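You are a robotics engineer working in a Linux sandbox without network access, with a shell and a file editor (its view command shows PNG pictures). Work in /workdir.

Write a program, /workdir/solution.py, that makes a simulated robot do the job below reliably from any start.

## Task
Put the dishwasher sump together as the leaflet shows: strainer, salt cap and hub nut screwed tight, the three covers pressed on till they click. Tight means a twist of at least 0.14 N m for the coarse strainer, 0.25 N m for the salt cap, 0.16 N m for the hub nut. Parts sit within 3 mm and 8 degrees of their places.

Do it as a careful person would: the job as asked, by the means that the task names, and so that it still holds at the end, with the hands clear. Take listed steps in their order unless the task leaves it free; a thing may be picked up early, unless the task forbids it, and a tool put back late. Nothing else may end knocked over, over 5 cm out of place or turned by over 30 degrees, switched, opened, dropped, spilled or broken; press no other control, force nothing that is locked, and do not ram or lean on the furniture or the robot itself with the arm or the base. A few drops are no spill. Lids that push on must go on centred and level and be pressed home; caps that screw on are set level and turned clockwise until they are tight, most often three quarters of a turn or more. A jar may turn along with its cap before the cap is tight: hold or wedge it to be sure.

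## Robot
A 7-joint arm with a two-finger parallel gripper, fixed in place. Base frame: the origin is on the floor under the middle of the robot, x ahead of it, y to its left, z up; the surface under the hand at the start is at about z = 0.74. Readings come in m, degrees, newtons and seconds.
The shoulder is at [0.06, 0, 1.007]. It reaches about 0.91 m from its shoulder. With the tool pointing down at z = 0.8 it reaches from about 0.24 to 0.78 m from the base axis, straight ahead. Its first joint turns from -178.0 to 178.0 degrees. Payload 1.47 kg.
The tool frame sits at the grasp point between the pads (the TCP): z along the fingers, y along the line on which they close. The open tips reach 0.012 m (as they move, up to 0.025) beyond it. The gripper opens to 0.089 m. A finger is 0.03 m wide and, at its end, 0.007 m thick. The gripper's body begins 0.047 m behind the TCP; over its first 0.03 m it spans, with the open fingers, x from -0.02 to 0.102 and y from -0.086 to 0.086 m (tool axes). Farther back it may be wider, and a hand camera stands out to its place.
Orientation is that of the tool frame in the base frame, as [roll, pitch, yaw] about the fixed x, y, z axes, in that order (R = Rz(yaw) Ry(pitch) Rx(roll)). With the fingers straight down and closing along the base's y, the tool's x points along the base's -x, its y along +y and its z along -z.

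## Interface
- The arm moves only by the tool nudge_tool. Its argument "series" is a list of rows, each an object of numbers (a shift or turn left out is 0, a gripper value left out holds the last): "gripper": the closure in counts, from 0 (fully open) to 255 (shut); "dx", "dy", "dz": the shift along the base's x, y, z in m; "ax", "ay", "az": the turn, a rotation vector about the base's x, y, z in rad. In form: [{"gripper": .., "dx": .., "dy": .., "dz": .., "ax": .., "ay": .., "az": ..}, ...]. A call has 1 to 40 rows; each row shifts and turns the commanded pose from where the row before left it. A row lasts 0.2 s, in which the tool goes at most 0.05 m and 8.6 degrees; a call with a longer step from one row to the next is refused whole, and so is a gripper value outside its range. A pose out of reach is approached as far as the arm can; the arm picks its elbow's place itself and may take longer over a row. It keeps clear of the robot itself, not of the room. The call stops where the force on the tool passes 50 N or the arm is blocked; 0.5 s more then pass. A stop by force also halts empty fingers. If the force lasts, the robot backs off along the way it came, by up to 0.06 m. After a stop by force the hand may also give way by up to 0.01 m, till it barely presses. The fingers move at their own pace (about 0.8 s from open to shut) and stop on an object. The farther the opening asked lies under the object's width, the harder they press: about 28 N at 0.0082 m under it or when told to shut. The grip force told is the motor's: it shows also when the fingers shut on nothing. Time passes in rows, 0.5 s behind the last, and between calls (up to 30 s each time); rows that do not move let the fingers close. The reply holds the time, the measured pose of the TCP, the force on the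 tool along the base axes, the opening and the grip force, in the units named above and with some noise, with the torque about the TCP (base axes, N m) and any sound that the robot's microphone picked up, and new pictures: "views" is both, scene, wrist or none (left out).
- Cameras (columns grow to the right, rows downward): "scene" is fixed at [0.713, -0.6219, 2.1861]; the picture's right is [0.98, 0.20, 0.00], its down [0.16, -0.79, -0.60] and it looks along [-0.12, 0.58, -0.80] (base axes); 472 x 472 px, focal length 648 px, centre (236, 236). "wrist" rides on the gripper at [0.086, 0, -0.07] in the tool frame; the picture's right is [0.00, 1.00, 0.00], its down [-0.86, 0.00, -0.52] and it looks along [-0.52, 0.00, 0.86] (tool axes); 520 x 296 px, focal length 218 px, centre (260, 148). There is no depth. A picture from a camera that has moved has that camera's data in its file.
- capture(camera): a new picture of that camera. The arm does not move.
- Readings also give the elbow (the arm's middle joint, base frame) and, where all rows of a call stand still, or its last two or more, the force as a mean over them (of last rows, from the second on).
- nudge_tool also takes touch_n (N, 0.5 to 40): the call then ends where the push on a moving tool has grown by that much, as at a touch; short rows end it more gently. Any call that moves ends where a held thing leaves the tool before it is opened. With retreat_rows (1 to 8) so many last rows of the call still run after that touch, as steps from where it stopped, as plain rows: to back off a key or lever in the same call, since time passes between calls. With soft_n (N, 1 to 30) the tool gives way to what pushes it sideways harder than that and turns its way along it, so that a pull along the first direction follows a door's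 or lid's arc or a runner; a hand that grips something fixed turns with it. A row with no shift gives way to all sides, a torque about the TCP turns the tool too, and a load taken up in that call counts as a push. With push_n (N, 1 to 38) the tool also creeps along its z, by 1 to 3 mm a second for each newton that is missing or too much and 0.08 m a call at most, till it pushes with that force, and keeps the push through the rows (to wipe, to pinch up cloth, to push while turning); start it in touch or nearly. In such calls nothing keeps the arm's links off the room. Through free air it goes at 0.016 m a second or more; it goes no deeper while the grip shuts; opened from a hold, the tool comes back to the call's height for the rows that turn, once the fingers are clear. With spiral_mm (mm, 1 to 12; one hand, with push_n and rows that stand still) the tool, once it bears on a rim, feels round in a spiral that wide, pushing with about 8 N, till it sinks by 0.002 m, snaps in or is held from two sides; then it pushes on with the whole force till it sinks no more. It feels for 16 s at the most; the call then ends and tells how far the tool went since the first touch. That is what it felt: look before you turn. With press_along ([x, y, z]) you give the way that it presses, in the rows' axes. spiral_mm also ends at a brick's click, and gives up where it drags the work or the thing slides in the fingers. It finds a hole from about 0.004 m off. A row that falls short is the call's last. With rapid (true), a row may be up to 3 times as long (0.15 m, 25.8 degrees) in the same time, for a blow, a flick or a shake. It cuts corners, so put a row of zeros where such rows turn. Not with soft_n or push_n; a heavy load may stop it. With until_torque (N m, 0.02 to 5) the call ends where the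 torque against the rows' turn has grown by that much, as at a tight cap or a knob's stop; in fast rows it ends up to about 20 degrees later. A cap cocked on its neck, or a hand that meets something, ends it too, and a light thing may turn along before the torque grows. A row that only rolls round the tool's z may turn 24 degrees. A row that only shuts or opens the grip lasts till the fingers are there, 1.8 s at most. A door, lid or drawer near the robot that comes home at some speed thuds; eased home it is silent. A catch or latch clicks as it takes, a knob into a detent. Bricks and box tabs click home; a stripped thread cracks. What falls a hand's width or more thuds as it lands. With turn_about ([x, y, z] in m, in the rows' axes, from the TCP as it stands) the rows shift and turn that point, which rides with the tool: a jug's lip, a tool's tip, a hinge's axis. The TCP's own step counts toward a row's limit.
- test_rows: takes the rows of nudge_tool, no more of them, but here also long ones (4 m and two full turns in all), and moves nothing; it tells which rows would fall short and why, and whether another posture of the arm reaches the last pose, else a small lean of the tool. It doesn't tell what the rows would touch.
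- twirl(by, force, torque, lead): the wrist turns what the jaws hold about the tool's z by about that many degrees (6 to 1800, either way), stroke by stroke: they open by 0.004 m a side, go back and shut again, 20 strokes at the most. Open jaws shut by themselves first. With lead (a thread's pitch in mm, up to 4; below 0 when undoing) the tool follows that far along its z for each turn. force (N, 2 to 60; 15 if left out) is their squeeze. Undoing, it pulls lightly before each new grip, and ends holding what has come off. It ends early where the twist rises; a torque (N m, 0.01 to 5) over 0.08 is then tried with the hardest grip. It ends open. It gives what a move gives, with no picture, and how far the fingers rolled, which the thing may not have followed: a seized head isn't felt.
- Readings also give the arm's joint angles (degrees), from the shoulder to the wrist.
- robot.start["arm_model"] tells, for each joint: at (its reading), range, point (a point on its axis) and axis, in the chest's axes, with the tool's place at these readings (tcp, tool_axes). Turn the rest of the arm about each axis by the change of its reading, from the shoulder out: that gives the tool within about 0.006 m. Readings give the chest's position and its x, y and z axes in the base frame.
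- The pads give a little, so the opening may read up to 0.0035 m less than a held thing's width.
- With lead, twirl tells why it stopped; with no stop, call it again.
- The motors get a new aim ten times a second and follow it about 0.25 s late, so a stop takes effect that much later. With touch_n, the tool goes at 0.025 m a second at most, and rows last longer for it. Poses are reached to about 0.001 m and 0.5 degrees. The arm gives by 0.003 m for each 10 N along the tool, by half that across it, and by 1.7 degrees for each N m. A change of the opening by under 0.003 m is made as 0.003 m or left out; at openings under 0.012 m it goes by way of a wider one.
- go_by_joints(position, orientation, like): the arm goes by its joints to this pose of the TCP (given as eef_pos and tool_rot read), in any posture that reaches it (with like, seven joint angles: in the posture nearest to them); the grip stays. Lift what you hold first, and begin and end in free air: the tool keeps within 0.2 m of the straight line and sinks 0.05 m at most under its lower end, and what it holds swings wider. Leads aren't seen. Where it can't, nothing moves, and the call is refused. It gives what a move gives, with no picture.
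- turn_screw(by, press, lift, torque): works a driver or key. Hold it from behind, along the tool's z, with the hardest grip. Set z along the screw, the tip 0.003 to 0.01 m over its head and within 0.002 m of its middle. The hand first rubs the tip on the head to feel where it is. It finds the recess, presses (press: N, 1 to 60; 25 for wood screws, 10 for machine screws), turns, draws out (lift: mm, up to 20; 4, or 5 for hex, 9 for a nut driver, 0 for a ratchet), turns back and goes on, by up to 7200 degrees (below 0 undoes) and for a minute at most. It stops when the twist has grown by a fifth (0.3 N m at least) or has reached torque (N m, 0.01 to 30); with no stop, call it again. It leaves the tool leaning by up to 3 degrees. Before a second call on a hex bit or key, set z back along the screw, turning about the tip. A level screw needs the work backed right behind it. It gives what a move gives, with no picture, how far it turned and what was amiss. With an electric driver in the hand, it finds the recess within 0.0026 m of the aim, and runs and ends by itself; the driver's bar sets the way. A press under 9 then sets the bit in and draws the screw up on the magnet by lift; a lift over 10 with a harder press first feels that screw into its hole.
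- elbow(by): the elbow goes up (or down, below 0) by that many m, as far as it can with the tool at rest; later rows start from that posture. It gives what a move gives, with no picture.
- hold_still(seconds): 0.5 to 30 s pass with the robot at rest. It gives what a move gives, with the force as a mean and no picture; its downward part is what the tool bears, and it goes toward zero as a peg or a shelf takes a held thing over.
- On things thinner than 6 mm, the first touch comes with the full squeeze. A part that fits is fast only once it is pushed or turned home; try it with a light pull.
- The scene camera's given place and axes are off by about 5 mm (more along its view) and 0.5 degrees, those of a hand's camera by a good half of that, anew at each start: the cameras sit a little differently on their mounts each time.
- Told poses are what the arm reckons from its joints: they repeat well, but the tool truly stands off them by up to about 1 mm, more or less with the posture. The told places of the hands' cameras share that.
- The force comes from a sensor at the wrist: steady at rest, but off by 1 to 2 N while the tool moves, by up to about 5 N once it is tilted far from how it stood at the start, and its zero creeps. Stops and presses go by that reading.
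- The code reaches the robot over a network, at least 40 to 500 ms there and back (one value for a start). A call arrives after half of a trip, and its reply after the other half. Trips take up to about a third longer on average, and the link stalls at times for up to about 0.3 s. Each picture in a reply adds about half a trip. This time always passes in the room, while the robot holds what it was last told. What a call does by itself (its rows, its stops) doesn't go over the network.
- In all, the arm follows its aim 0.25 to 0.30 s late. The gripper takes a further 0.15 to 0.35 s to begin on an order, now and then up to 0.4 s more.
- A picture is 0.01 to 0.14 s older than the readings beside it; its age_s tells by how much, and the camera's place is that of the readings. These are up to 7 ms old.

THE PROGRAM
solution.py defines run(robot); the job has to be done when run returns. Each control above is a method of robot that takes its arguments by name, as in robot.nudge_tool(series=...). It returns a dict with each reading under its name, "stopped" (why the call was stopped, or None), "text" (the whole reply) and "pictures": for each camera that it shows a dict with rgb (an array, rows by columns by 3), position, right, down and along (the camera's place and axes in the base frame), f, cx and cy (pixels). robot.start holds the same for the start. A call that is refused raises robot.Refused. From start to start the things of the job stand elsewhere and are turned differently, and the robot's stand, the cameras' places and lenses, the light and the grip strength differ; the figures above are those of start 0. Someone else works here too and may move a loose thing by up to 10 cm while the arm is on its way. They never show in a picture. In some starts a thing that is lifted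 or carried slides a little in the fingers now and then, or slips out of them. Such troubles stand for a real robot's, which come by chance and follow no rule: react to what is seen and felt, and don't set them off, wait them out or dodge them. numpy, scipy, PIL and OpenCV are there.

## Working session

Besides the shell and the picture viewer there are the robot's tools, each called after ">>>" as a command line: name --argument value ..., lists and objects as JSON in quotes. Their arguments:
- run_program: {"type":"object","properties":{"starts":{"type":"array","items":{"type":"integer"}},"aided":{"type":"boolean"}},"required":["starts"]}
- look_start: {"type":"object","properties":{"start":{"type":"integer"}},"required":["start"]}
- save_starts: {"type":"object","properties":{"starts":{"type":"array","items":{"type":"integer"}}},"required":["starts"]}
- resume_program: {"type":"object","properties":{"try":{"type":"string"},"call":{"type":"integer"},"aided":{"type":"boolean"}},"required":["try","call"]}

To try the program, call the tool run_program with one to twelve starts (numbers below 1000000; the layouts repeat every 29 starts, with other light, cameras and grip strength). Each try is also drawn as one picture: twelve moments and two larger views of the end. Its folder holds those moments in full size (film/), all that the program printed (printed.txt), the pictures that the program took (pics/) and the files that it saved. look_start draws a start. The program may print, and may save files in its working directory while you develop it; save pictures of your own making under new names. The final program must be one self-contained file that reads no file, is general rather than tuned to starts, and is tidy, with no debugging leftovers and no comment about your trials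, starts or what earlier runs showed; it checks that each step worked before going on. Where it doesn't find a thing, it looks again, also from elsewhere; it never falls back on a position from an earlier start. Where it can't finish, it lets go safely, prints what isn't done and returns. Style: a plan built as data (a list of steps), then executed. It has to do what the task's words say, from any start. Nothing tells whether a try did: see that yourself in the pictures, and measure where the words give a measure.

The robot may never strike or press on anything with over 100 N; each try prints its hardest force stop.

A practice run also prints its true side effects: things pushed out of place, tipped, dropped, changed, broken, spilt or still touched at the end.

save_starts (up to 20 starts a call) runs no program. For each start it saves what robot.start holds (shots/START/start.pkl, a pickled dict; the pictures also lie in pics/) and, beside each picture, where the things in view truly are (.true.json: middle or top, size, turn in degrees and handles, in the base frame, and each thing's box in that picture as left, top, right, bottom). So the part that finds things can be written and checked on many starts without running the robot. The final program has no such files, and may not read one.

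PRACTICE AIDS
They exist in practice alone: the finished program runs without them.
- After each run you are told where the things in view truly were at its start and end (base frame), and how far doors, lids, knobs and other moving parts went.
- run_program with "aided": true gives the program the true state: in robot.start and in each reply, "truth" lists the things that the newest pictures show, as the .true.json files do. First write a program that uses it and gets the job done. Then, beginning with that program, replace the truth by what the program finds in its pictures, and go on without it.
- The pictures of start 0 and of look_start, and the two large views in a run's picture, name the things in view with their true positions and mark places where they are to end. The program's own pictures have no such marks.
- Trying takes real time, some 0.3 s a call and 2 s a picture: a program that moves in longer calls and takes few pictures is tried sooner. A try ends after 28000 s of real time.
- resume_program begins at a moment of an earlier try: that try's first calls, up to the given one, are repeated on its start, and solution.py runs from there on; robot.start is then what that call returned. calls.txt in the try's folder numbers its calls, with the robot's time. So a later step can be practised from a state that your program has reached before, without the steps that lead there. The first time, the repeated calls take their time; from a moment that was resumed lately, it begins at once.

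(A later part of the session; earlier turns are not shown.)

```bash
cd /workdir && diff -ru dev/src_053 src | head -400; cat dev/build.py; cat dev/mkdrop.sh; cat dev/drop_t.py; cat dev/resume.py
```

```text
diff -ru dev/src_053/g_world.py src/g_world.py
--- dev/src_053/g_world.py	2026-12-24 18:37:02.075875540 +0000
+++ src/g_world.py	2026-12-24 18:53:56.774334709 +0000
@@ -74,6 +74,12 @@
         tilt *= (gap > 0) & (gap < shape.foot - MM) & ~self.on_plate(points)
         return np.column_stack([points[:, :2], self.ground(points) + shape.foot * np.sin(tilt)]), np.cross(Z, unit(way)) * tilt[:, None]
 
+    def perches(self, part, points):
+        """The places over the points at which the part could have landed on one that is fitted."""
+        tops = [(other.shape, pose, np.column_stack([points[:, :2], np.full(len(points), pose.p[2] + other.shape.height)]))
+                for other, pose in self.poses.items() if other is not part and self.is_at_a_seat(pose)]
+        return np.vstack([np.zeros((0, 3))] + [top[shape.distance(pose.into(top)) < 4 * MM] for shape, pose, top in tops])
+
     def settled(self, shape, pose):
         """The pose, raised or lowered till the shape rests on the table or a board."""
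         hull = pose.out(shape.hull)
@@ -98,6 +104,12 @@
         hull = pose.out(part.shape.hull)
         return self.to_surfaces(hull).min() > -MM and self.to_things(hull, part).min() > 4 * MM
 
+    def is_propped(self, part, pose):
+        """Whether the part leans on something, well over its lowest point, and is not sunk in anything."""
+        hull = pose.out(part.shape.hull)
+        high = hull[hull[:, 2] > hull[:, 2].min() + 8 * MM]
+        return len(high) > 0 and min(self.to_surfaces(high).min(), self.to_things(high, part).min()) < 5 * MM and self.to_surfaces(hull).min() > -4 * MM
+
     def clashes(self, part, pose):
         """Whether the part would stand in the wall of a collar."""
         return (self.sump.distance(self.sump_pose.into(pose.out(part.shape.hull) + MM * Z)) < -0.3 * MM).mean() > 0.03
@@ -130,8 +142,10 @@
             pegs = feet[feet[:, 2] == TABLE + Board.THICK] + Z * self.PEG
             feet, tilts = np.vstack([feet, pegs]), np.vstack([tilts, 0 * pegs])
         free = self.to_things(feet + shape.middle, part) > min(0.5 * shape.radius, shape.height)
-        feet, tilts = feet[free], tilts[free]
-        _, group = np.unique(np.column_stack([np.floor(feet[:, :2] / 0.06), self.on_plate(feet), np.round(tilts / 0.17)]), axis=0, return_inverse=True)
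+        perches = self.perches(part, points)
+        feet, tilts = np.vstack([feet[free], perches]), np.vstack([tilts[free], 0 * perches])
+        cells = np.column_stack([np.floor(feet[:, :2] / 0.06), np.floor((feet[:, 2] - TABLE) / 0.03), np.round(tilts / 0.17)])
+        _, group = np.unique(cells, axis=0, return_inverse=True)
         found = []
         for k in range(group.max(initial=-1) + 1):
             pose = Pose(feet[group == k].mean(0), spin(tilts[group == k].mean(0)))
@@ -147,26 +161,29 @@
                 best.append(pose)
         return best
 
-    def other_ways(self, part, views, pose, step):
-        """Rough poses of the part at this spot that are not plain standing: turned, leaning or toppled."""
+    def other_ways(self, part, views, pose, step, wedged):
+        """Rough poses of the part at this spot that are not plain standing: turned, leaning or toppled, or else wedged between things."""
         shape, views = part.shape, facing(views, pose.p, 4)
         if shape.hub is not shape:
-            poses = [Pose(pose.p, turn(Z, yaw) @ turn(Y, slope) @ turn(X, roll)) for yaw in range(0, 180, 3) for slope, roll in ((0, 0), (6, 0), (-6, 0))]
+            poses = [Pose(pose.p, turn(Z, yaw) @ turn(Y, slope)) for yaw in range(0, 180, 3) for slope in ((14, -14, 22, -22) if wedged else (0, 6, -6))]
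             return [pose for _, pose in search(views, shape, poses, grid(span(0.004, 0.002), span(0.004, 0.002), span(0.004, 0.004)), step / 3)[:3]]
         middle, found = pose.out(shape.middle), []
-        for tilt in shape.topples() + [self.ASLANT] * (shape.least_tilt < self.ASLANT):
+        for tilt in (40, 65, 115, 140) if wedged else shape.topples() + [self.ASLANT] * (shape.least_tilt < self.ASLANT):
             turns = [turn(Z, yaw) @ turn(Y, tilt) for yaw in range(0, 360 if tilt < 180 else 1, 12)]
             poses = [self.settled(shape, Pose(middle - R @ shape.middle, R)) for R in turns]
-            found += search(views, shape, poses, grid(span(0.021, step), span(0.021, step), np.array([-0.008, -0.004, 0]) + 0.004 * (tilt < 45)), step / 3)[:2]
+            rises = span(0.012, 0.006) if wedged else span(0.004, 0.004) - 0.004 * (tilt >= 45)
+            found += search(views, shape, poses, grid(span(0.021, step), span(0.021, step), rises), step / 3)[:2]
         return [pose for _, pose in found]
 
     def locate(self, part, views, points, step):
         """The part's likeliest pose over the points, as (merit, pose)."""
-        spots = self.spots(part, views, points, step)
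-        found = [self.refined(part, views, pose) for pose in spots[:6] if part.shape.hub is part.shape]
-        for spot in spots[:6 if part.shape.hub is not part.shape else 2]:
-            if all(merit < 0.8 for merit, _ in found):
-                found += [(merit - 0.05, pose) for merit, pose in (self.refined(part, views, way) for way in self.other_ways(part, views, spot, step))]
+        spots, winged = self.spots(part, views, points, step), part.shape.hub is not part.shape
+        found = [self.refined(part, views, pose) for pose in spots[:6] if not winged]
+        for wedged, enough in ((False, 0.8), (True, 0.45)):
+            for spot in spots[:6 if winged else 2]:
+                if all(merit < enough for merit, _ in found):
+                    ways = (self.refined(part, views, way) for way in self.other_ways(part, views, spot, step, wedged))
+                    found += [(merit - 0.05, pose) for merit, pose in ways if not wedged or self.is_propped(part, pose)]
         misses = [place for missed, place in self.misses if missed is part]
         found = [(merit - 0.25 * self.clashes(part, pose) - 0.15 * sum(np.linalg.norm(pose.p - place) < 0.012 for place in misses), pose) for merit, pose in found]
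         return max(found, key=lambda item: item[0], default=(0.0, None))
diff -ru dev/src_053/h_grips.py src/h_grips.py
--- dev/src_053/h_grips.py	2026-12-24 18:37:02.075908760 +0000
+++ src/h_grips.py	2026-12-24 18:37:02.104617198 +0000
@@ -62,13 +62,13 @@
 @cache
 def holds_of(part):
     """The ways to hold the part with the fingers closing across its axis, the best first."""
-    found = wall_holds(part.shape) if part.soft else []
+    found, least = wall_holds(part.shape) if part.soft else [], 0.15 if part.shape.thin else 0.3
     for band in part.bands:
         radius, low, high, wing = np.multiply([*band, 0][:4], MM)
         tip, line = tip_reach(2 * radius), np.linspace(low, high, 25)[:, None] * Z + wing * X
         body = hand_balls(2 * radius)
         body = body[body[:, 3] > 0]
-        for pitch, depth, aside in grid(span(180, 7.5)[1:], [-4, -1, 1, 2.5, 4, 6, 8, 11, 14], span(12, 4)):
+        for pitch, depth, aside in grid(span(180, 7.5)[1:], [-4, -1, 0.8, 2.5, 4, 6, 8, 11, 14], span(12, 4)):
             R = turn(Y, pitch) @ tool_axes(0)
             pose = Pose(np.array([aside * MM, 0, tip - depth * MM]) - R @ line.mean(0), R)
             x, _, z = pose.out(line).T
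@@ -76,7 +76,7 @@
             share = min(1.0, pressed.mean() * (high - low) / min(high - low, 18 * MM))
             hx, hy, hz = pose.out(part.shape.hub.hull).T
             in_the_way = ((abs(hy) > radius + 0.4 * MM) & (abs(hx) < 16 * MM) & (hz < tip + 1.2 * MM)).any()
-            if share > 0.3 and not in_the_way and (part.shape.distance(pose.into(body[:, :3])) - body[:, 3]).min() > 5 * MM:
+            if share > least and not in_the_way and (part.shape.distance(pose.into(body[:, :3])) - body[:, 3]).min() > 5 * MM:
                 off_centre = pressed @ x / pressed.sum() / (9 * MM)
                 cost = min(abs(pitch), 60) ** 2 / 1200 + abs(pitch) / 60 + 4 * (1 - share) ** 2 + off_centre ** 2
                 found.append(Hold(pose, 2 * radius, cost, wing))
diff -ru dev/src_053/j_scout.py src/j_scout.py
--- dev/src_053/j_scout.py	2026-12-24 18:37:02.075951100 +0000
+++ src/j_scout.py	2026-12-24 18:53:56.774938549 +0000
@@ -98,14 +98,14 @@
 
     def seek(self, part):
         """Looks for a part that is not where it was: first near by, then all over the table."""
-        old = self.bench.poses.pop(part, None)
+        old, table = self.bench.poses.pop(part, None), self.whole_table()
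         if old is not None:
             spot = np.array([*old.p[:2], TABLE])
             views = [self.arm.view()] + self.look_about(spot)
             self.bench.follow_boards(views)
-            if self.pick_out(part, views, spot + flat_grid(0.16, 0.004), old.axis):
+            if self.pick_out(part, views, table[np.linalg.norm(table - spot, axis=1) < 0.19], old.axis):
                 return
-        if not self.pick_out(part, self.look_about(self.bench.sump_pose.p) + self.look_all_over(), self.whole_table()):
+        if not self.pick_out(part, self.look_about(self.bench.sump_pose.p) + self.look_all_over(), table):
             self.bench.misses.clear()
             raise Setback("it is not to be seen")
 
diff -ru dev/src_053/k_job.py src/k_job.py
--- dev/src_053/k_job.py	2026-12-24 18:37:02.075968770 +0000
+++ src/k_job.py	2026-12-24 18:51:05.851520477 +0000
@@ -92,10 +92,10 @@
             arm.follow(path, step=0.002, touch_n=12)
             self.withdraw()
 
-    def rake(self, part):
+    def rake(self, part, reach):
         """Sets a corner of the shut fingertips down behind a flat part or a wing, and draws it to where it may be gripped."""
-        arm, reach = self.arm, self.planner.rake(part)
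-        if tool := reach and self.approach(part, reach):
+        arm = self.arm
+        if tool := self.approach(part, reach):
             self.planner.failed.append(reach.tool)
             arm.fingers(0.004)
             arm.follow([tool.shifted(0.015 * Z)], step=0.02)
@@ -200,7 +200,7 @@
         return pose is not None and self.sits(step, pose, step.rest if step.fixing == "lay" else step.set)
 
     def choose(self, step):
-        """A grip with which to set the part in and fasten it; else one with which to stand it or lay it within easy reach."""
+        """A grip with which to set the part in and fasten it; else one with which to stand it or lay it within easy reach; else any."""
         planner, part, rests = self.planner, step.part, self.rests(step)
         for _ in range(4):
             if part.soft and self.bench.is_round_peg(self.bench.poses[part]):
@@ -208,8 +208,10 @@
             elif way := planner.transfer(part, (rests, 3 if step.lead else 0, Hold.is_straight), (rests, 9, Hold.is_handy), (planner.spare_rests(part, True), np.inf, bool),
                                          (rests, np.inf, Hold.is_central), (planner.spare_rests(part, False), np.inf, bool)):
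                 return way
-            elif part.shape.height < 0.02:
-                self.hand.rake(part)
+            elif reach := part.shape.height < 0.02 and planner.rake(part):
+                self.hand.rake(part, reach)
+            elif way := planner.transfer(part, (planner.as_it_lies(part, self.bench.poses[part]), np.inf, Hold.is_central)):
+                return way
             self.scout.seek(part)
         raise Setback("there is no way to take it")
 
"""python dev/build.py [final] [extra files]: '#DEV ' lines are live in dev builds and dropped in final ones."""
import sys,glob,os,re
os.chdir('/workdir')
final='final' in sys.argv
src=''.join(open(f).read() for f in sorted(glob.glob('src/*.py')))
if final: src=''.join(l for l in src.splitlines(True) if not l.lstrip().startswith('#DEV '))
else: src=src.replace('#DEV ','')+open('dev/trace.py').read()
if not final: open('dev/lib.py','w').write(src)
for extra in sys.argv[1:]:
    if extra!='final': src+='\n'+open(extra).read()
open('solution.py','w').write(src.rstrip('\n')+'\n')
compile(src,'solution.py','exec')
#!/bin/bash
# dev/mkdrop.sh "lambda rng: [..]"  -> dev/drop.py
python - "$1" <<'P'
import sys
open('/workdir/dev/drop.py','w').write(open('/workdir/dev/drop_t.py').read().replace('__WHICH__',sys.argv[1]))
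P

# practice only: lets some parts go in mid-carry, to exercise the recovery
_swing=Arm.swing; _init=Fitter.__init__; _D={}
_WHICH=__WHICH__
def _finit(s,robot):
    _init(s,robot); rng=np.random.default_rng(int(np.sum(robot.start['pictures']['wrist']['rgb'][::7,::7].astype(int))*7919 if 'wrist' in robot.start.get('pictures',{}) else 1)+int(__import__('time').time()))
    _D.update(f=s,rng=rng,todo={PLAN[k].part for k in _WHICH(rng)}); trace('will drop',[p.name for p in _D['todo']])
Fitter.__init__=_finit
def _dswing(s,pose,angles):
    part=_D['f'].pilot.part
    if part not in _D['todo']: return _swing(s,pose,angles)
    _D['todo'].discard(part); t=_D['rng'].uniform(0,1); mid=s.joints+(angles-s.joints)*t
    _swing(s,s.chain.forward(mid)[0],mid); s.fingers(min(Arm.FULL,s.opening+0.012)); s.fingers(0)
    trace('DROPPED',part.name,t,s.pose.p*1000); s.stopped='on purpose'
    return False
Arm.swing=_dswing
"""python dev/resume.py run step [stop]: builds solution.py to resume that run at that step; prints the call number"""
import sys,pickle,base64,os
run,k=sys.argv[1],int(sys.argv[2])
n,_,d=[x for x in pickle.load(open(f'/workdir/runs/{run}/kept.pkl','rb')) if x[1]=='state' and x[2]['k']==k][0]
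st=d.pop('start'); st={a:st[a] for a in ('arm_model','chest position','chest axes','eef_pos','tool_rot')}
open('/tmp/res.py','w').write(f"RESUME={base64.b64encode(pickle.dumps(d))!r}\nSTOP_AT={sys.argv[3] if len(sys.argv)>3 else 99}\n_C=Chain\nChain=lambda start:_C({st!r})\n")
os.system('python /workdir/dev/build.py /tmp/res.py dev/rec.py'); print('call',n)
```

```bash
cd /workdir && cat src/a_head.py src/c_parts.py src/e_arm.py
```

```text
"""Assembles the dishwasher sump in the order of its leaflet.

The hand camera is calibrated on the sump, and each part is found by fitting its outline to the
pictures. It is then gripped, measured in the hand, set in by touch, fastened and checked.
Lengths are in m and angles in degrees; tables of shapes are in mm.
"""
from dataclasses import dataclass, field, replace
from functools import cache

import cv2
import numpy as np
from scipy import ndimage
from scipy.spatial import ConvexHull
from scipy.spatial.transform import Rotation

MM = 0.001
TABLE = 0.74
X, Y, Z = np.eye(3)


class Setback(Exception):
    """A step did not work out, and may be tried again."""


class Stuck(Exception):
    """The job cannot be finished."""


# ------------------------------------------------------------------ geometry

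def unit(v):
    return v / np.maximum(np.linalg.norm(v, axis=-1, keepdims=True), 1e-12)


def spin(vector):
    """The rotation matrix of a rotation vector in rad."""
    return cv2.Rodrigues(np.asarray(vector, float))[0]


def turn(axis, degrees):
    return spin(np.radians(degrees) * np.asarray(axis, float))


def rotation_vector(matrix):
    return Rotation.from_matrix(matrix).as_rotvec()


def angle_between(a, b):
    return float(np.degrees(np.arccos(np.clip(unit(a) @ unit(b), -1, 1))))


def swing(a, b):
    """The shortest rotation that takes direction a to direction b."""
    axis = np.cross(a, b)
    if np.linalg.norm(axis) < 1e-9:
        axis = np.cross(a, X if abs(a[0]) < 0.9 else Y)
    return turn(unit(axis), angle_between(a, b))


def heading(v):
    return float(np.degrees(np.arctan2(v[1], v[0])))


def wrap(degrees):
    return (degrees + 180) % 360 - 180


def grid(*axes):
    return np.stack(np.meshgrid(*axes, indexing="ij"), -1).reshape(-1, len(axes))


def span(half, step):
    return step * np.arange(-round(half / step), round(half / step) + 1)


def flat_grid(half, step):
    return grid(span(half, step), span(half, step), [0.0])


@dataclass
class Pose:
    """A frame: its origin and its axes as columns."""
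    p: np.ndarray
    R: np.ndarray = field(default_factory=lambda: np.eye(3))

    def __matmul__(self, other):
        return Pose(self.out(other.p), self.R @ other.R)

    def out(self, points):
        return np.asarray(points) @ self.R.T + self.p

    def into(self, points):
        return (np.asarray(points) - self.p) @ self.R

    def inverse(self):
        return Pose(-self.p @ self.R, self.R.T)

    def shifted(self, shift):
        return Pose(self.p + shift, self.R)

    @property
    def axis(self):
        return self.R[:, 2]

    @property
    def tilt(self):
        return angle_between(self.axis, Z)


def twist_between(a, b):
    """The angle by which two poses differ."""
    return float(np.degrees(np.linalg.norm(rotation_vector(a.R @ b.R.T))))


def tool_axes(yaw, lean=0.0):
    """Fingers down with the camera towards yaw; lean swings the fingertips that way."""
    return turn(Z, yaw) @ turn(Y, -lean) @ np.diag([1.0, -1.0, -1.0])


# ------------------------------------------------------------------ the parts

@dataclass(frozen=True)
class Paint:
    """A range of colours: from a pale to a rich tint, each as (warm, green), and of brightness against the sump's."""
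    pale: tuple
    rich: tuple
    spread: float
    darkest: float = 0.15
    brightest: float = 9.0

    def likeness(self, colour):
        along, tint = np.float32(self.rich) - np.float32(self.pale), colour[..., 1:] - np.float32(self.pale)
        off = tint - np.clip(tint @ along / (along @ along), 0, 1)[..., None] * along
        bright = np.minimum(colour[..., 0] / self.darkest, self.brightest / colour[..., 0])
        return np.exp(-(off[..., 0] ** 2 + off[..., 1] ** 2) / self.spread ** 2) * np.clip(4 * bright - 3, 0, 1)


@dataclass(eq=False)
class Part:
    """Its bands are where the fingers may take it, as (half width, from z, to z) and, off its axis, x. Sunk is what shows of it on its seat."""
    name: str
    shape: Lathe
    paint: Paint
    bands: list
    soft: bool = False
    sunk: Lathe = None


def tube(outer, inner, height):
    rings = [(outer - 0.2, height), (outer, 0.5, 0.6), (inner, height - 0.2), (inner, 0.6, 0.4)]
    return Lathe([(inner, 0), (outer, 0), (outer, height), (inner, height)], rings)


def cap(radius, height, mouth):
    return Lathe([(0, 0), (radius, 0), (radius, height), (0, height)], [(radius - 0.25, 0.6, 0.6), (mouth, 0, 0.6, 1)],
                 chamfer=(radius - 0.1, radius - 1.45, 1.4), mouth=(mouth, 0.27))


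WOOD = Paint((0.42, 0), (0.7, 0), 0.05, 0.5)
IMPELLER = Part("pump impeller",
                Lathe([(4.4, 0), (20, 0), (20, 2.7), (8.4, 2.7), (8.4, 24), (4.4, 24)],
                      [(19.5, 0.5, 0.5), (19.9, 2.7, 0.6), (8.4, 24, 2), (4.9, 23.6, 3)], vanes=(19.5, 13)),
                Paint((0.04, 0), (0.28, 0), 0.04, 0.55), [(8.4, 13, 24)])
FLOAT = Part("flood float", tube(17.8, 4.3, 22), Paint((0.95, -0.02), (1.9, -0.04), 0.12), [(18, 0, 22)])
BALL = Part("valve ball", Ball(10), Paint((0.75, 0.17), (1.8, 0.41), 0.09), [(10, 9, 11)])
PUMP_COVER = Part("pump cover", cap(28.5, 31, 25.2), Paint((0, 0), (0.4, 0), 0.07, 0.05, 0.8), [(28.5, 0, 31)])
DOME = Part("float dome", Lathe([(0, 0), (26.4, 0), (26.4, 40), (0, 40)], [(25.9, 38.7), (25.5, 0.6, 0.4)], skin_from=36, mouth=(23.2, 0.1)),
            Paint((0, 0.033), (0.29, -0.014), 0.019, 0.8), [(26.5, 8, 40)])
VALVE_CAP = Part("valve cap", cap(18, 28, 14.6), Paint((0.55, -0.3), (1.4, -0.78), 0.14), [(18, 0, 28)])
SEAL = Part("salt cap seal", tube(28, 22.3, 4), Paint((0, 0), (0.7, 0), 0.08, 0.05, 0.7), [], soft=True)
MESH = Part("mesh filter", tube(25, 21.9, 38), Paint((0, 0), (0.27, 0), 0.05, 0.25, 1.5), [(25, 8, 38)])
SALT_CAP = Part("salt cap", cap(28, 22, 23.5), Paint((-0.02, 0.18), (-0.04, 0.6), 0.11), [(28, 0, 22)])
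STRAINER = Part("coarse strainer",
                Lathe([(0, 0), (20.5, 0), (20.5, 38), (25, 38), (25, 42), (16.7, 42), (16.7, 56), (0, 56)],
                      [(20.4, 0.3), (16, 0), (24.9, 38, 0.6), (24.8, 41.7), (14.4, 55.8), (16.7, 42, 0.3)]),
                Paint((-0.22, 0.19), (-0.9, 0.72), 0.14, 0.05), [(16.7, 42, 56), (20.5, 0, 38)],
                sunk=Lathe([(0, 0), (25, 0), (25, 42), (16.7, 42), (16.7, 56), (0, 56)], [(24.8, 41.7), (14.4, 55.8), (16.7, 42, 0.3)], skin_from=38))
BEARING = Part("bearing ring", tube(19, 9, 5), Paint((0, 0), (0.2, 0), 0.04, 1.6), [(19, 0, 5)])
SPRAY_ARM = Part("spray arm", Winged([(9, 0), (22, 0), (22, 18), (9, 18)], [(21.9, 17.8, 0.6), (9, 17.9, 2)], (22, 16.3, 118, 10, 6, 15.5)),
                 Paint((-0.04, 0), (0.035, 0), 0.025, 0.9), [(22, 0, 18), (15.2, 6, 15.5, 53), (15.2, 6, 15.5, -53)])
WASHER = Part("thrust washer", tube(14.8, 9, 3), Paint((0.7, 0.11), (2.1, 0.4), 0.07), [(15, 0, 3)])
NUT = Part("hub nut", cap(18, 20, 6.7), Paint((-0.3, 0.04), (-1.0, 0.12), 0.11), [(18, 0, 20)])
#DEV PARTS = [IMPELLER, FLOAT, BALL, PUMP_COVER, DOME, VALVE_CAP, SEAL, MESH, SALT_CAP, STRAINER, BEARING, SPRAY_ARM, WASHER, NUT]

# ------------------------------------------------------------------ the arm

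class Chain:
    """The arm's joints, from the model that the robot gives of itself."""

    def __init__(self, start):
        model = start["arm_model"]
        chest = Pose(np.array(start["chest position"], float), np.array(start["chest axes"], float).T)
        self.rest, self.points, self.axes = np.array(model["at"]), chest.out(model["point"]), unit(np.array(model["axis"]) @ chest.R.T)
        self.tool = told_pose(start)
        self.limits = np.array(model["range"], float).T + np.outer([1, -1], [5, 5, 25, 5, 25, 8, 25])
        self.shoulder, elbow, wrist = self.points[[1, 3, 5]]
        self.stretch = np.linalg.norm(elbow - self.shoulder) + np.linalg.norm(wrist - elbow)
        behind = self.tool.into(wrist)
        self.wrist_back, self.wrist_side = -behind[2], np.hypot(behind[0], behind[1])

    def bearing(self, point):
        return heading(point - self.shoulder)

    def outward(self, points):
        return unit((points - self.shoulder) * [1, 1, 0])

    def radius(self, points):
        return np.linalg.norm((points - self.shoulder)[..., :2], axis=-1)

    def slack(self, p, z):
        """How much farther the arm could stretch or fold with the TCP at p and the fingers along z; below 0 is out of reach."""
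        out = self.outward(p - self.wrist_back * z)
        wrist = p - self.wrist_back * z - self.wrist_side * unit(out - (out * z).sum(-1, keepdims=True) * z)
        away = np.linalg.norm(wrist - self.shoulder, axis=-1)
        return np.minimum(self.stretch - 0.006 - away, np.minimum(away - 0.17, self.radius(wrist) - 0.14))

    def within_reach(self, pose):
        """The pose, drawn in or pushed out till the arm reaches it with ease."""
        out, shifts = self.outward(pose.p), span(0.3, 0.005)
        fine = self.slack(pose.p + shifts[:, None] * out, pose.axis) > 0.004
        fine &= self.radius(pose.p) + shifts > 0.25
        return pose.shifted(out * shifts[np.argmin(np.abs(shifts) + ~fine)])

    def forward(self, angles):
        """The tool's pose, and each joint's place and axis."""
        moved, points, axes = Pose(np.zeros(3)), [], []
        for point, axis, change in zip(self.points, self.axes, angles - self.rest):
            points.append(moved.out(point))
            axes.append(moved.R @ axis)
            R = turn(axis, change)
            moved = moved @ Pose(point - R @ point, R)
        return moved @ self.tool, np.array(points), np.array(axes)

    def roll(self, p, R):
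        """The last joint's angle in the plain posture, roughly."""
        x, z = R[..., 0], R[..., 2]
        level, out = x + x[..., 2:] / np.maximum(1 - z[..., 2:], 1e-6) * (z - Z), self.outward(p - self.wrist_back * z)
        return wrap(np.degrees(np.arctan2(out[..., 1], out[..., 0]) - np.arctan2(level[..., 1], level[..., 0])))

    def solve(self, pose, angles, plain=True, in_plane=0):
        """Joint angles for the pose next to the given ones, or None. Plain ones keep the elbow up; the first rounds may keep the arm in its plane."""
        for k in range(60):
            tool, points, axes = self.forward(angles)
            error = np.concatenate([pose.p - tool.p, 0.2 * rotation_vector(pose.R @ tool.R.T)])
            if k >= 25 * plain and np.linalg.norm(error) < 0.3 * MM:
                return angles
            J = np.vstack([np.cross(axes, tool.p - points).T, 0.2 * axes.T]) * ([0, 1, 0, 1, 0, 1, 0] if k < in_plane else 1)
            pull = -np.radians(angles) * [0, 0, 0.3, 0, 0.06, 0, 0.02] * (plain and k < 20)
            step = pull + J.T @ np.linalg.solve(J @ J.T + 5e-5 * np.eye(6), error - J @ pull)
            angles = np.clip(angles + np.degrees(step) / max(1, np.abs(step).max() / 0.3), *self.limits)
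        return None

    def posture(self, pose):
        """Joint angles for the pose with the arm not twisted, or None."""
        guess = np.array([self.bearing(pose.p - self.wrist_back * pose.axis), 15, 0, 100, 0, 70, self.roll(pose.p, pose.R)])
        for in_plane in (0, 6):
            angles = self.solve(pose, guess, in_plane=in_plane)
            if angles is not None and abs(angles[2]) < 45 and abs(angles[4]) < 140:
                return angles
        return None

    def spheres(self, angles):
        """Balls (x, y, z, radius) that hold the forearm and the wrist."""
        _, points, _ = self.forward(angles)
        centres = [points[3] + (points[5] - points[3]) * t for t in (0.5, 0.7, 0.85, 1)] + [(points[5] + points[6]) / 2]
        return np.column_stack([centres, np.full(5, 0.055)])


def told_pose(reply):
    return Pose(np.array(reply["eef_pos"], float), Rotation.from_euler("xyz", reply["tool_rot"], degrees=True).as_matrix())


def straight(start, end, step):
    turned = rotation_vector(end.R @ start.R.T)
    n = int(max(1, np.ceil(np.linalg.norm(end.p - start.p) / step), np.ceil(np.degrees(np.linalg.norm(turned)) / 7.5)))
    return [Pose(start.p + (end.p - start.p) * k / n, spin(turned * k / n) @ start.R) for k in range(1, n + 1)]


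class Arm:
    """The robot's controls, in terms of poses of the tool."""
    FULL = 0.0888
    EYE = np.array([0.087, 0, -0.071])
    GAZE = unit(np.array([-0.517, 0, 0.856]))

    def __init__(self, robot):
        self.robot, self.chain, self.optics = robot, Chain(robot.start), Optics()
        self.sounds = []
        self.note(robot.start)
        self.aim, self.asked = self.pose, self.opening

    def note(self, reply):
        self.reply, self.pose, self.joints = reply, told_pose(reply), np.array(reply["joint angles"], float)
        self.force = np.array(reply.get("mean force", reply["contact_force"]), float)
        self.opening, self.grip, self.stopped = reply["gripper_width"], reply["grasp_force"], reply["stopped"]
        self.sounds += [reply["heard"]] if reply.get("heard") else []

    def call(self, control, **arguments):
        try:
            self.note(getattr(self.robot, control)(**arguments))
        except self.robot.Refused as why:
            raise Setback(f"the robot refused a move ({why})") from why

    @property
    def holds_something(self):
        return self.asked == 0 and self.opening > 5 * MM and self.grip > 8

    def view(self, camera="wrist"):
        """The picture that came with the last reply, or else a new one."""
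        if camera not in self.reply.get("pictures", {}):
            self.send([{}], self.aim, views=camera)
        picture = self.reply["pictures"][camera]
        return View(picture, self.optics, self.pose, self.opening) if camera == "wrist" else View(picture, Optics())

    def send(self, rows, goal, **options):
        """Runs the rows, and tells whether they led to the goal."""
        self.call("nudge_tool", series=rows, **options)
        give = 4 * MM + 0.9 * MM * np.linalg.norm(self.force)
        there = np.linalg.norm(self.pose.p - goal.p) < give and twist_between(self.pose, goal) < 3 and not self.stopped
        self.aim = goal if there and "push_n" not in options else self.pose
        return there

    def follow(self, poses, opening=None, step=0.045, look=False, **options):
        """Goes through the poses in straight lines, and tells whether it got to the last one."""
        path = [self.aim]
        for pose in poses:
            path += straight(path[-1], pose, step)
        rows = [dict(zip(("dx", "dy", "dz", "ax", "ay", "az"), map(float, [*(b.p - a.p), *rotation_vector(b.R @ a.R.T)])))
                for a, b in zip(path, path[1:])]
        if opening is not None and opening != self.asked:
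            rows[0]["gripper"] = self.counts(opening)
        while len(rows) > 38:
            if not self.send(rows[:38], path[38], **options):
                return False
            rows, path = rows[38:], path[38:]
        return self.send(rows + [{}, {}], path[-1], **options, **({"views": "wrist"} if look else {}))

    def swing(self, pose, angles):
        """Goes to the pose by the joints, in stages if need be, and tells whether it got there."""
        orientation = Rotation.from_matrix(pose.R).as_euler("xyz", degrees=True).tolist()
        try:
            self.call("go_by_joints", position=pose.p.tolist(), orientation=orientation, like=angles.tolist())
        except Setback:
            half = (self.joints + angles) / 2
            return np.abs(angles - half).max() > 12 and self.swing(self.chain.forward(half)[0], half) and self.swing(pose, angles)
        self.aim = self.pose if self.stopped else pose
        return not self.stopped

    def counts(self, opening):
        self.asked = opening
        return int(np.clip(round((0.0893 - opening) / 0.00035), 0, 255))

    def fingers(self, opening, look=False):
        self.send([{"gripper": self.counts(opening)}, {}, {}], self.aim, **({"views": "wrist"} if look else {}))

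    def shift(self, way, **options):
        return self.follow([self.aim.shifted(way)], **options)

    def twirl(self, **options):
        self.call("twirl", **options)
        self.aim, self.asked = self.pose, self.opening

    def unwind(self):
        """Turns the hand back and raises the elbow, after twirling has wound the arm up."""
        self.follow([self.aim @ Pose(np.zeros(3), turn(Z, -0.8 * self.joints[6]))])
        self.call("elbow", by=0.3)
        self.aim = self.pose

    def gazing(self, point, distance, yaw, lean=0.0, raised=0.0):
        """A pose from which the hand camera sees the point at this distance, raised degrees above the picture's middle."""
        R = tool_axes(yaw, lean)
        return self.chain.within_reach(Pose(point - R @ (self.EYE + distance * turn(Y, raised) @ self.GAZE), R))
```

```bash
cd /workdir && cat src/k_job.py
```

```text
# ------------------------------------------------------------------ the job

@dataclass(frozen=True)
class Step:
    """A part for a seat, and how it is fixed there. Heights are of its foot over the plate, in mm: it enters
    the seat, is lowered to where it is set, and ends at rest. A thread has a lead (mm) and a twist (N m)."""
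    part: Part
    seat: str
    fixing: str
    entry: float
    set: float
    rest: float
    lead: float = 0
    twist: float = 0


class Hand:
    """Takes parts up and lets them go."""

    def __init__(self, arm, bench, pilot, scout, planner):
        self.arm, self.bench, self.pilot, self.scout, self.planner = arm, bench, pilot, scout, planner
        self.idle = arm.force

    def go_near(self, reach, pose, opening=None):
        """Travels to a pose next to the Reach, and shuns that Reach from then on if there is no getting there."""
        try:
            self.pilot.travel(pose, opening, reach.angles)
        except Setback:
            self.planner.failed.append(reach.tool)
            raise

    def approach(self, part, reach):
        """Brings the open fingers over the part, and gives the pose in which to close them; None if it has moved."""
        before = self.bench.poses[part]
        ahead = reach.tool.into(before.out(part.shape.hub.hull))[:, 2].min()
        #DEV trace('plan', part.name, 'lean', 180 - reach.tool.tilt, reach.tool.into(before.p) * 1000, reach.cost, reach.opening * 1000)
        self.go_near(reach, reach.tool @ Pose(Z * min(ahead - 0.04, -0.03)), Arm.FULL)
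        if not self.scout.is_still_there(part):
            self.planner.failed.append(reach.tool)
            return None
        now = self.bench.poses[part]
        return Pose(now.p, swing(before.axis, now.axis)) @ reach.tool.shifted(-before.p)

    def grip(self, part, choose):
        """Closes the fingers on the part, in the way that choose gives for it as it lies."""
        arm, pilot = self.arm, self.pilot
        if part not in self.bench.poses:
            self.scout.seek(part)
        for _ in range(6):
            hold, reach = choose()
            if tool := self.approach(part, reach):
                break
        else:
            raise Setback("it is never where it was seen")
        arm.follow([Pose(tool.p + tool.axis * tool.into(arm.aim.p)[2], tool.R)], reach.opening)
        self.idle = arm.force
        beyond = 3 * MM if part.soft else 1.5 * MM * (part.shape.thin and hold.pitch < 1)
        if not arm.follow([tool @ Pose(Z * beyond)], step=0.004, touch_n=4):
            if arm.pose.into(tool.p)[2] > 2 * MM:
                self.planner.failed.append(tool)
                raise Setback("the fingers met something")
            arm.shift(-tool.axis * max(0, tip_reach(hold.width) - tip_reach(reach.opening)))
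        arm.fingers(0, look=True)
        #DEV trace('gripped', arm.pose.into(tool.p) * 1000, arm.opening * 1000, hold.width * 1000, arm.grip, arm.force)
        if not arm.holds_something or not -4 * MM < arm.opening - hold.width < 2 * MM:
            self.planner.failed.append(tool)
            raise Setback("the fingers did not close on it")
        off = (arm.pose.into(tool.out(hold.pose.p)) - hold.pose.p) * [not part.soft, 0, 1]
        pilot.part, pilot.hold = part, replace(hold, pose=hold.pose.shifted(off))
        del self.bench.poses[part]
        if hold.is_central():
            self.scout.gauge()

    def prise(self, ring):
        """Gets a slanting fingertip under a ring that fits round its peg, and tips the ring over the peg, the way that it has begun to go."""
        arm, radius, R = self.arm, ring.shape.radius, turn(X, -45) @ tool_axes(0)
        edge, off = np.array([0, 0.012, tip_reach(0.024)]), self.bench.off_peg(self.bench.poses[ring]) / (2 * MM)
        holds = [Hold(Pose(edge - R @ [0, -radius - 3 * MM, -1.8 * MM], R), 0.010)]
        holds.append(Hold(Pose(np.zeros(3), turn(Z, 180)) @ holds[0].pose, 0.010))
        lies = [(off @ off - np.linalg.norm(off) * off @ pose.R[:, 1], pose) for _, pose in self.planner.as_it_lies(ring, self.bench.poses[ring])]
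        reach = min(filter(None, (self.planner.reach(ring, hold, lies) for hold in holds)), key=lambda way: way.cost, default=None)
        if reach is None:
            raise Setback("there is no way to get under it")
        if tool := self.approach(ring, reach):
            self.planner.failed.append(reach.tool)
            inward = unit(tool.axis * [1, 1, 0])
            path = [tool.shifted((across * inward + up * Z) * MM) for across, up in ((0, 0), (7, 0), (8, 3.3), (9.5, 6.3), (17, 6.8), (-2, 7.5))]
            arm.fingers(0.024)
            arm.follow([tool @ Pose(-0.01 * Z)])
            arm.follow(path, step=0.002, touch_n=12)
            self.withdraw()

    def rake(self, part, reach):
        """Sets a corner of the shut fingertips down behind a flat part or a wing, and draws it to where it may be gripped."""
        arm = self.arm
        if tool := self.approach(part, reach):
            self.planner.failed.append(reach.tool)
            arm.fingers(0.004)
            arm.follow([tool.shifted(0.015 * Z)], step=0.02)
            if not arm.shift(-0.018 * Z, step=0.002, touch_n=3):
                arm.shift(MM * Z)
            arm.shift(-Planner.DRAW * unit(tool.axis * [1, 1, 0]), step=0.004, touch_n=6)
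            arm.shift(0.025 * Z, step=0.01)

    def comes_up(self, rise):
        """Lifts the held part gently, and tells whether it came free. What weighs more than a part is put back."""
        arm, start = self.arm, self.arm.aim
        for _ in range(3):
            up = arm.follow([start.shifted(rise * Z)], step=0.004, touch_n=10)
            heavy = self.idle[2] - arm.force[2] > 3
            if up or heavy or not arm.holds_something:
                break
        #DEV trace('lifted', up, arm.force - self.idle)
        if not arm.holds_something:
            self.planner.failed.append(start)
            raise Setback("it slipped out of the fingers")
        if heavy or not up:
            arm.follow([start], step=0.004, touch_n=20)
        return up and not heavy

    def lift(self):
        if not self.comes_up(0.016):
            self.planner.failed.append(self.arm.aim)
            self.let_go(min(Arm.FULL, self.arm.opening + 0.014))
            raise Setback("it did not come up")

    def let_go(self, opening):
        pilot = self.pilot
        if pilot.part:
            self.bench.poses[pilot.part], self.scout.sights[pilot.part] = pilot.load, []
            pilot.part = pilot.hold = None
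        self.arm.fingers(opening)

    def withdraw(self):
        """Draws the fingers back along themselves, opens them wide and looks."""
        arm = self.arm
        arm.follow([arm.chain.within_reach(arm.aim @ Pose(-0.03 * Z))], step=0.015)
        arm.follow([arm.chain.within_reach(arm.aim @ Pose(-0.025 * Z))], Arm.FULL, look=True)

    def set_aside(self):
        arm, part, hold = self.arm, self.pilot.part, self.pilot.hold
        reach = self.planner.spare_place(part, hold) or self.planner.any_place(part, hold)
        if reach is None:
            raise Setback("there is no place to put it down")
        self.go_near(reach, reach.tool.shifted(0.025 * Z))
        arm.shift(-0.034 * Z, step=0.002, touch_n=4)
        self.let_go(reach.opening)
        self.withdraw()

    def bear_down(self, most, done):
        """Presses straight down, harder and harder, eases off again, and tells whether that got it done."""
        arm, top, idle = self.arm, self.arm.pose.p[2], self.arm.force
        for _ in range(14):
            push = arm.force - idle
            if done() or push[2] > most or self.pilot.part and top - arm.pose.p[2] > 6 * MM:
                break
            arm.shift((0.25 * push * [1, 1, 0] - 2.5 * Z) * MM)
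            #DEV trace('push', (arm.pose.p[2] - top) * 1000, arm.force, arm.sounds)
        success = done()
        arm.follow([arm.pose])
        return success


class Fitter:
    """Carries out the steps."""
    TRIES = 8

    def __init__(self, robot):
        self.arm, self.bench = Arm(robot), Bench(Sump())
        self.pilot, self.planner = Pilot(self.arm, self.bench), Planner(self.arm.chain, self.bench)
        self.scout = Scout(self.arm, self.bench, self.pilot)
        self.hand = Hand(self.arm, self.bench, self.pilot, self.scout, self.planner)
        self.fast = False

    def rests(self, step):
        home = self.bench.seat(step.seat).shifted(Z * step.set * MM)
        yaws = span(180, 7.5)[1:] if step.part.shape.hub is step.part.shape else (0, 180)
        higher = (0, 3, 6) if step.part.soft or step.fixing == "lay" and step.entry > step.set + 10 else (0,)
        return [(more / 3, home @ Pose(Z * more * MM, turn(Z, yaw))) for yaw in yaws for more in higher]

    def height(self, step, pose):
        return self.bench.seat(step.seat).into(pose.p)[2] / MM

    def is_over_seat(self, step, pose, within):
        return pose is not None and np.linalg.norm(self.bench.seat(step.seat).into(pose.p)[:2]) < within * MM

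    def sits(self, step, pose, highest):
        """Whether the pose is level on the seat and not over this height, with any wings along the plate."""
        shape = step.part.shape
        level = pose.tilt < 7 or isinstance(shape, Ball)
        in_line = shape.hub is shape or abs(angle_between(pose.R[:, 0], self.bench.sump_pose.R[:, 1]) - 90) < 5
        return self.is_over_seat(step, pose, 3) and level and in_line and step.rest - 4 < self.height(step, pose) < highest + 3

    def is_set(self, step):
        pose = self.bench.poses.get(step.part)
        if pose and step.part.soft:
            return pose.tilt < 30 and self.is_over_seat(step, pose, 6)
        return pose is not None and self.sits(step, pose, step.rest if step.fixing == "lay" else step.set)

    def choose(self, step):
        """A grip with which to set the part in and fasten it; else one with which to stand it or lay it within easy reach; else any."""
        planner, part, rests = self.planner, step.part, self.rests(step)
        for _ in range(4):
            if part.soft and self.bench.is_round_peg(self.bench.poses[part]):
                self.hand.prise(part)
            elif way := planner.transfer(part, (rests, 3 if step.lead else 0, Hold.is_straight), (rests, 9, Hold.is_handy), (planner.spare_rests(part, True), np.inf, bool),
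                                         (rests, np.inf, Hold.is_central), (planner.spare_rests(part, False), np.inf, bool)):
                return way
            elif reach := part.shape.height < 0.02 and planner.rake(part):
                self.hand.rake(part, reach)
            elif way := planner.transfer(part, (planner.as_it_lies(part, self.bench.poses[part]), np.inf, Hold.is_central)):
                return way
            self.scout.seek(part)
        raise Setback("there is no way to take it")

    def choose_straight(self, step):
        part = step.part
        way = self.planner.transfer(part, (self.planner.as_it_lies(part, self.bench.poses[part]), np.inf, Hold.is_straight))
        if way is None or not self.is_set(step):
            raise Setback("it cannot be taken from above")
        return way

    def fetch(self, step):
        """Gets the part into the hand in such a way that it can be set in, and gives that Reach."""
        for _ in range(5):
            if not self.pilot.part:
                self.hand.grip(step.part, lambda: self.choose(step))
                self.hand.lift()
            hold = self.pilot.hold
            reach = hold.is_central() and self.planner.reach(step.part, hold, self.rests(step))
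            if reach and (hold.is_handy() or not self.planner.spare_place(step.part, hold)):
                return reach
            self.hand.set_aside()
            self.scout.seek(step.part)
        raise Setback("it cannot be taken the right way")

    def line_up(self, step):
        """Brings the part over its seat by eye, and gives the height at which to let it go and the opening for that."""
        for _ in range(4):
            reach = self.fetch(step)
            home = reach.tool @ self.pilot.hold.pose
            low, planned = self.height(step, home), self.bench.seat(step.seat).p
            self.hand.go_near(reach, reach.tool.shifted(Z * (step.entry + 16 - low) * MM))
            slid = self.scout.gauge(carried=True)
            if not self.scout.sight_sump():
                self.scout.check_sump()
            elif not slid and np.linalg.norm(self.bench.seat(step.seat).p - planned) < 5 * MM:
                break
        else:
            raise Setback("it cannot be lined up with its seat")
        over = Pose(self.bench.seat(step.seat).p + Z * (step.entry + 4) * MM, home.R)
        self.arm.follow([over @ self.pilot.hold.pose.inverse()], step=0.005)
        self.hand.idle = self.arm.force
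        #DEV keep('over', name=step.part.name, seat=over.p, load=self.pilot.load)
        return low, reach.opening

    def set_in(self, step, low):
        """Lowers the part by touch, and feels round for the way in where it meets a rim."""
        arm, pilot = self.arm, self.pilot
        for attempt in range(3):
            arm.shift(Z * (low - 4 * (step.fixing != "lay") - self.height(step, pilot.load)) * MM, step=0.002, touch_n=4)
            height = self.height(step, pilot.load)
            #DEV trace('down', step.part.name, height, (pilot.load.p - self.bench.seat(step.seat).p)[:2] * 1000, arm.force)
            if not arm.holds_something:
                raise Setback("it slipped out of the fingers")
            if height < low + (6.5 if attempt else 2.5):
                return
            if step.fixing == "press" and height > step.entry - 2:
                pilot.hold = replace(pilot.hold, pose=step.part.shape.reversed(pilot.hold.pose))
                arm.shift(0.01 * Z, step=0.004)
                raise Setback("it is upside down")
            if attempt == 2 or not self.is_over_seat(step, pilot.load, 4):
                break
            arm.send([{}] * 5, arm.aim, push_n=8, spiral_mm=3, press_along=[0, 0, -1])
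        self.take_off(step, "it does not go onto its seat")

    def take_off(self, step, why):
        """Lifts the part off for another try, unless its seat turns out to hold it."""
        if self.hand.comes_up(max(step.entry + 6 - self.height(step, self.pilot.load), 10) * MM):
            raise Setback(why)

    def slip_on(self, step, low):
        """Hooks the ring's far side over the neck, draws it snug against that, and brings the near side down."""
        load, hold, inner = self.pilot.load, self.pilot.hold, step.part.shape.profile[0, 0]
        near = unit((self.arm.pose.out(Z * tip_reach(hold.width)) - load.p) * [1, 1, 0])
        path = []
        for out, near_side, far_side in ((-6, low + 14, 18), (-6, low + 3, 7), (2, low + 3, 7), (2.5, low, 10)):
            R = spin(np.cross(near, Z) * np.arcsin((near_side - far_side) * MM / (2 * inner)))
            foot = self.bench.seat(step.seat).p + (out * near + near_side * Z) * MM + inner * (near - R @ near)
            path.append(Pose(foot, R @ load.R) @ hold.pose.inverse())
        self.arm.follow(path, step=0.002, touch_n=8)
        #DEV trace('slipped on', self.height(step, self.pilot.load), self.arm.force, self.arm.opening * 1000)
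        if not self.arm.holds_something:
            raise Setback("it slipped out of the fingers")

    def touch_top(self, step, gap, height, rests, leans=(0,)):
        """Sets the fingertips down, this far apart, on what should be at this height over the part's foot; their corners, if they lean."""
        for lean in leans:
            R = turn(Y, lean) @ tool_axes(0)
            tips = np.array([0.015 * np.sign(lean), 0, tip_reach(gap)])
            if reach := self.planner.reach(step.part, Hold(Pose(tips - height * R[:, 2], R), gap), rests):
                self.planner.failed.append(reach.tool)
                self.pilot.travel(reach.tool.shifted(0.028 * Z), gap, reach.angles)
                self.arm.shift(-0.031 * Z, step=0.002, touch_n=4)
                return
        raise Setback("there is no way to press it")

    def clicked(self):
        return any("snap" in sound or "click" in sound for sound in self.arm.sounds)

    def lay(self, step, opening):
        self.hand.let_go(opening)

    def smooth(self, step, opening):
        """Lets the ring fall over its neck, wipes off what stays on the rim, and runs the fingertips down beside the neck till they feel it lie flat."""
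        arm, ring, beside = self.arm, step.part, 0.046
        if self.pilot.part:
            self.hand.let_go(opening)
            self.hand.withdraw()
        known = self.bench.poses[ring]
        level = Pose(self.bench.seat(step.seat).p, swing(known.axis, Z) @ known.R)
        self.touch_top(step, 0.036, (step.entry + 1) * MM, [(8 * (1 - abs(pose.R[:, 1] @ level.R[:, 1])), pose) for _, pose in self.planner.as_it_lies(ring, level)])
        #DEV trace('on the rim', self.height(step, arm.pose @ Pose(Z * tip_reach(0.036))), arm.force)
        arm.follow([arm.pose.shifted(-MM * Z)], beside)

        def gap():
            return self.height(step, arm.pose @ Pose(Z * (tip_reach(beside) + ring.shape.height))) - step.rest

        arm.shift(-(gap() + 5) * MM * Z, step=0.002, touch_n=4)
        self.fast = self.hand.bear_down(16, lambda: gap() < 1.5) and gap() > -2.5
        #DEV trace('smoothed', gap(), self.fast)

    def press(self, step, opening):
        """Presses the cover on: in the grip if it is held straight, else with the shut fingertips."""
        if self.pilot.part and self.pilot.hold.pitch < 10:
            self.hand.bear_down(24, self.clicked)
        self.hand.let_go(opening)
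        if not self.clicked():
            self.hand.withdraw()
            rests = self.planner.as_it_lies(step.part, self.bench.seat(step.seat).shifted(Z * step.rest * MM))
            self.touch_top(step, 0.004, step.part.shape.height, rests, leans=(0, 10, -10, 20, -20, 35, -35))
            self.hand.bear_down(32, self.clicked)
        self.fast = self.clicked()

    def screw(self, step, opening):
        """Turns the part clockwise till it is tight."""
        arm, pilot = self.arm, self.pilot
        if pilot.part and not pilot.hold.is_straight():
            self.hand.let_go(opening)
            self.hand.withdraw()
        if not pilot.part:
            self.hand.grip(step.part, lambda: self.choose_straight(step))
        for _ in range(5):
            before = arm.pose.p[2]
            arm.twirl(by=720, force=20, torque=step.twist + 0.13, lead=step.lead)
            #DEV trace('twirled', self.height(step, pilot.load), arm.force)
            if arm.stopped:
                break
            if before - arm.pose.p[2] < 0.6 * step.lead * MM and self.height(step, pilot.load) > step.set - step.lead:
                arm.fingers(0)
                self.take_off(step, "the thread does not take")
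        self.fast = "torque asked" in (arm.stopped or "")
        self.hand.let_go(opening)

    def sittings(self, step):
        """How the part may sit on its seat: poses, rises of them in mm, and the leeway. A ring that was not felt to lie flat may hang on the neck."""
        seat, known, shape = self.bench.seat(step.seat), self.bench.poses[step.part], step.part.shape
        level = Pose(seat.p, swing(known.axis, Z) @ known.R)
        if step.part.soft:
            hanging = [seat @ Pose(np.zeros(3), turn(Z, yaw)) @ Pose(np.array([0, -1.5, 8.5]) * MM, turn(X, 21)) for yaw in range(0, 360, 20)]
            return [level] if self.fast else hanging, np.zeros(1), (1.5, 1.5, 0.3, 1.5, 1.5, 0)
        poses = [level @ Pose(np.zeros(3), turn(Z, yaw)) for yaw in ((0,) if shape.hub is shape else span(90, 4))]
        return poses, np.arange(step.rest - 2, step.entry + 3, 0.5), (1, 1, 1, 4, 4, 5)

    def inspect(self, step):
        """Looks how the part sits on its seat, from further sides if need be; and where it is, if it is not there."""
        scout, part = self.scout, step.part
        if not scout.sight_sump():
            scout.check_sump()
        pose = scout.on_seat(part, [self.arm.view()], self.fast, *self.sittings(step))
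        if not (pose and self.sits(step, pose, step.rest)):
            scout.sights[part] = scout.look_about(self.bench.seat(step.seat).p + Z * step.rest * MM, 0.2)
            pose = scout.on_seat(part, scout.sights[part], self.fast, *self.sittings(step))
        if pose:
            self.bench.poses[part] = pose
        else:
            scout.seek(part)

    def confirm(self, step):
        """Checks that the part has ended where it belongs, and that it is fast."""
        self.hand.withdraw()
        self.inspect(step)
        part, pose = step.part, self.bench.poses[step.part]
        if not self.sits(step, pose, step.rest):
            raise Setback("it is not home")
        if not self.fast and step.fixing != "lay":
            raise Setback("it is not fast")
        self.bench.poses[part] = Pose(self.bench.seat(step.seat).p + Z * step.rest * MM, swing(pose.axis, Z) @ pose.R)
        if step.fixing in ("press", "screw"):
            self.bench.sump.caps[step.seat] = part.shape, self.bench.sump.seat(step.seat) + Z * step.rest * MM

    def recover(self, step):
        """After a setback: unless the part is still held, backs the hand out and looks where the part is."""
        arm = self.arm
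        if not (self.pilot.part and arm.holds_something):
            self.hand.let_go(min(Arm.FULL, arm.opening + 0.014))
            self.hand.withdraw()
            if self.is_over_seat(step, self.bench.poses.get(step.part), 10):
                self.inspect(step)
            else:
                self.scout.seek(step.part)

    def carry_out(self, step):
        self.arm.sounds.clear()
        for attempt in range(self.TRIES):
            try:
                if attempt:
                    self.recover(step)
                self.fast, opening = False, Arm.FULL
                if not self.is_set(step):
                    low, opening = self.line_up(step)
                    (self.slip_on if step.part.soft else self.set_in)(step, low)
                getattr(self, step.fixing)(step, opening)
                return self.confirm(step)
            except Setback as trouble:
                print(f"{step.part.name}: {trouble}")
                #DEV trace('SETBACK', step.part.name, trouble)
        raise Stuck(f"the {step.part.name} could not be fitted")

    def stand_clear(self):
        """Puts down what the hand still holds, and takes the hand up and away."""
        arm = self.arm
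        if self.pilot.part and arm.holds_something:
            try:
                self.hand.set_aside()
            except Setback:
                arm.shift(-0.2 * Z, step=0.004, touch_n=4)
        self.hand.let_go(Arm.FULL)
        arm.follow([self.pilot.raised(arm.aim, 1.02)], touch_n=10)


PLAN = [
    Step(IMPELLER, "pump", "lay", entry=21, set=1, rest=0),
    Step(FLOAT, "float", "lay", entry=30, set=1, rest=0),
    Step(BALL, "valve", "lay", entry=8, set=3, rest=0),
    Step(PUMP_COVER, "pump", "press", entry=24, set=1.5, rest=0),
    Step(DOME, "float", "press", entry=30, set=1.5, rest=0),
    Step(VALVE_CAP, "valve", "press", entry=20, set=1.5, rest=0),
    Step(SEAL, "salt", "smooth", entry=15.2, set=16, rest=0),
    Step(MESH, "filter", "lay", entry=13, set=1, rest=0),
    Step(SALT_CAP, "salt", "screw", entry=15.2, set=11.3, rest=4, lead=2, twist=0.25),
    Step(STRAINER, "filter", "screw", entry=38, set=5, rest=1, lead=4, twist=0.14),
    Step(BEARING, "tower", "lay", entry=104, set=64.5, rest=63.5),
    Step(SPRAY_ARM, "tower", "lay", entry=104, set=69.5, rest=68.5),
    Step(WASHER, "tower", "lay", entry=104, set=88.5, rest=86.5),
    Step(NUT, "tower", "screw", entry=104, set=102, rest=91, lead=2, twist=0.16),
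]


def run(robot):
    fitter, todo = Fitter(robot), list(PLAN)
    try:
        #DEV todo = todo[resume(fitter) or 0:]
        fitter.scout.survey([step.part for step in PLAN])
        while todo:
            #DEV checkpoint(fitter, PLAN.index(todo[0]))
            fitter.carry_out(todo[0])
            todo.pop(0)
    except (Setback, Stuck) as trouble:
        print(f"Stopped, as {trouble}. Not done: {', '.join(step.part.name for step in todo)}.")
        #DEV trace('STUCK', trouble)
    fitter.stand_clear()
```

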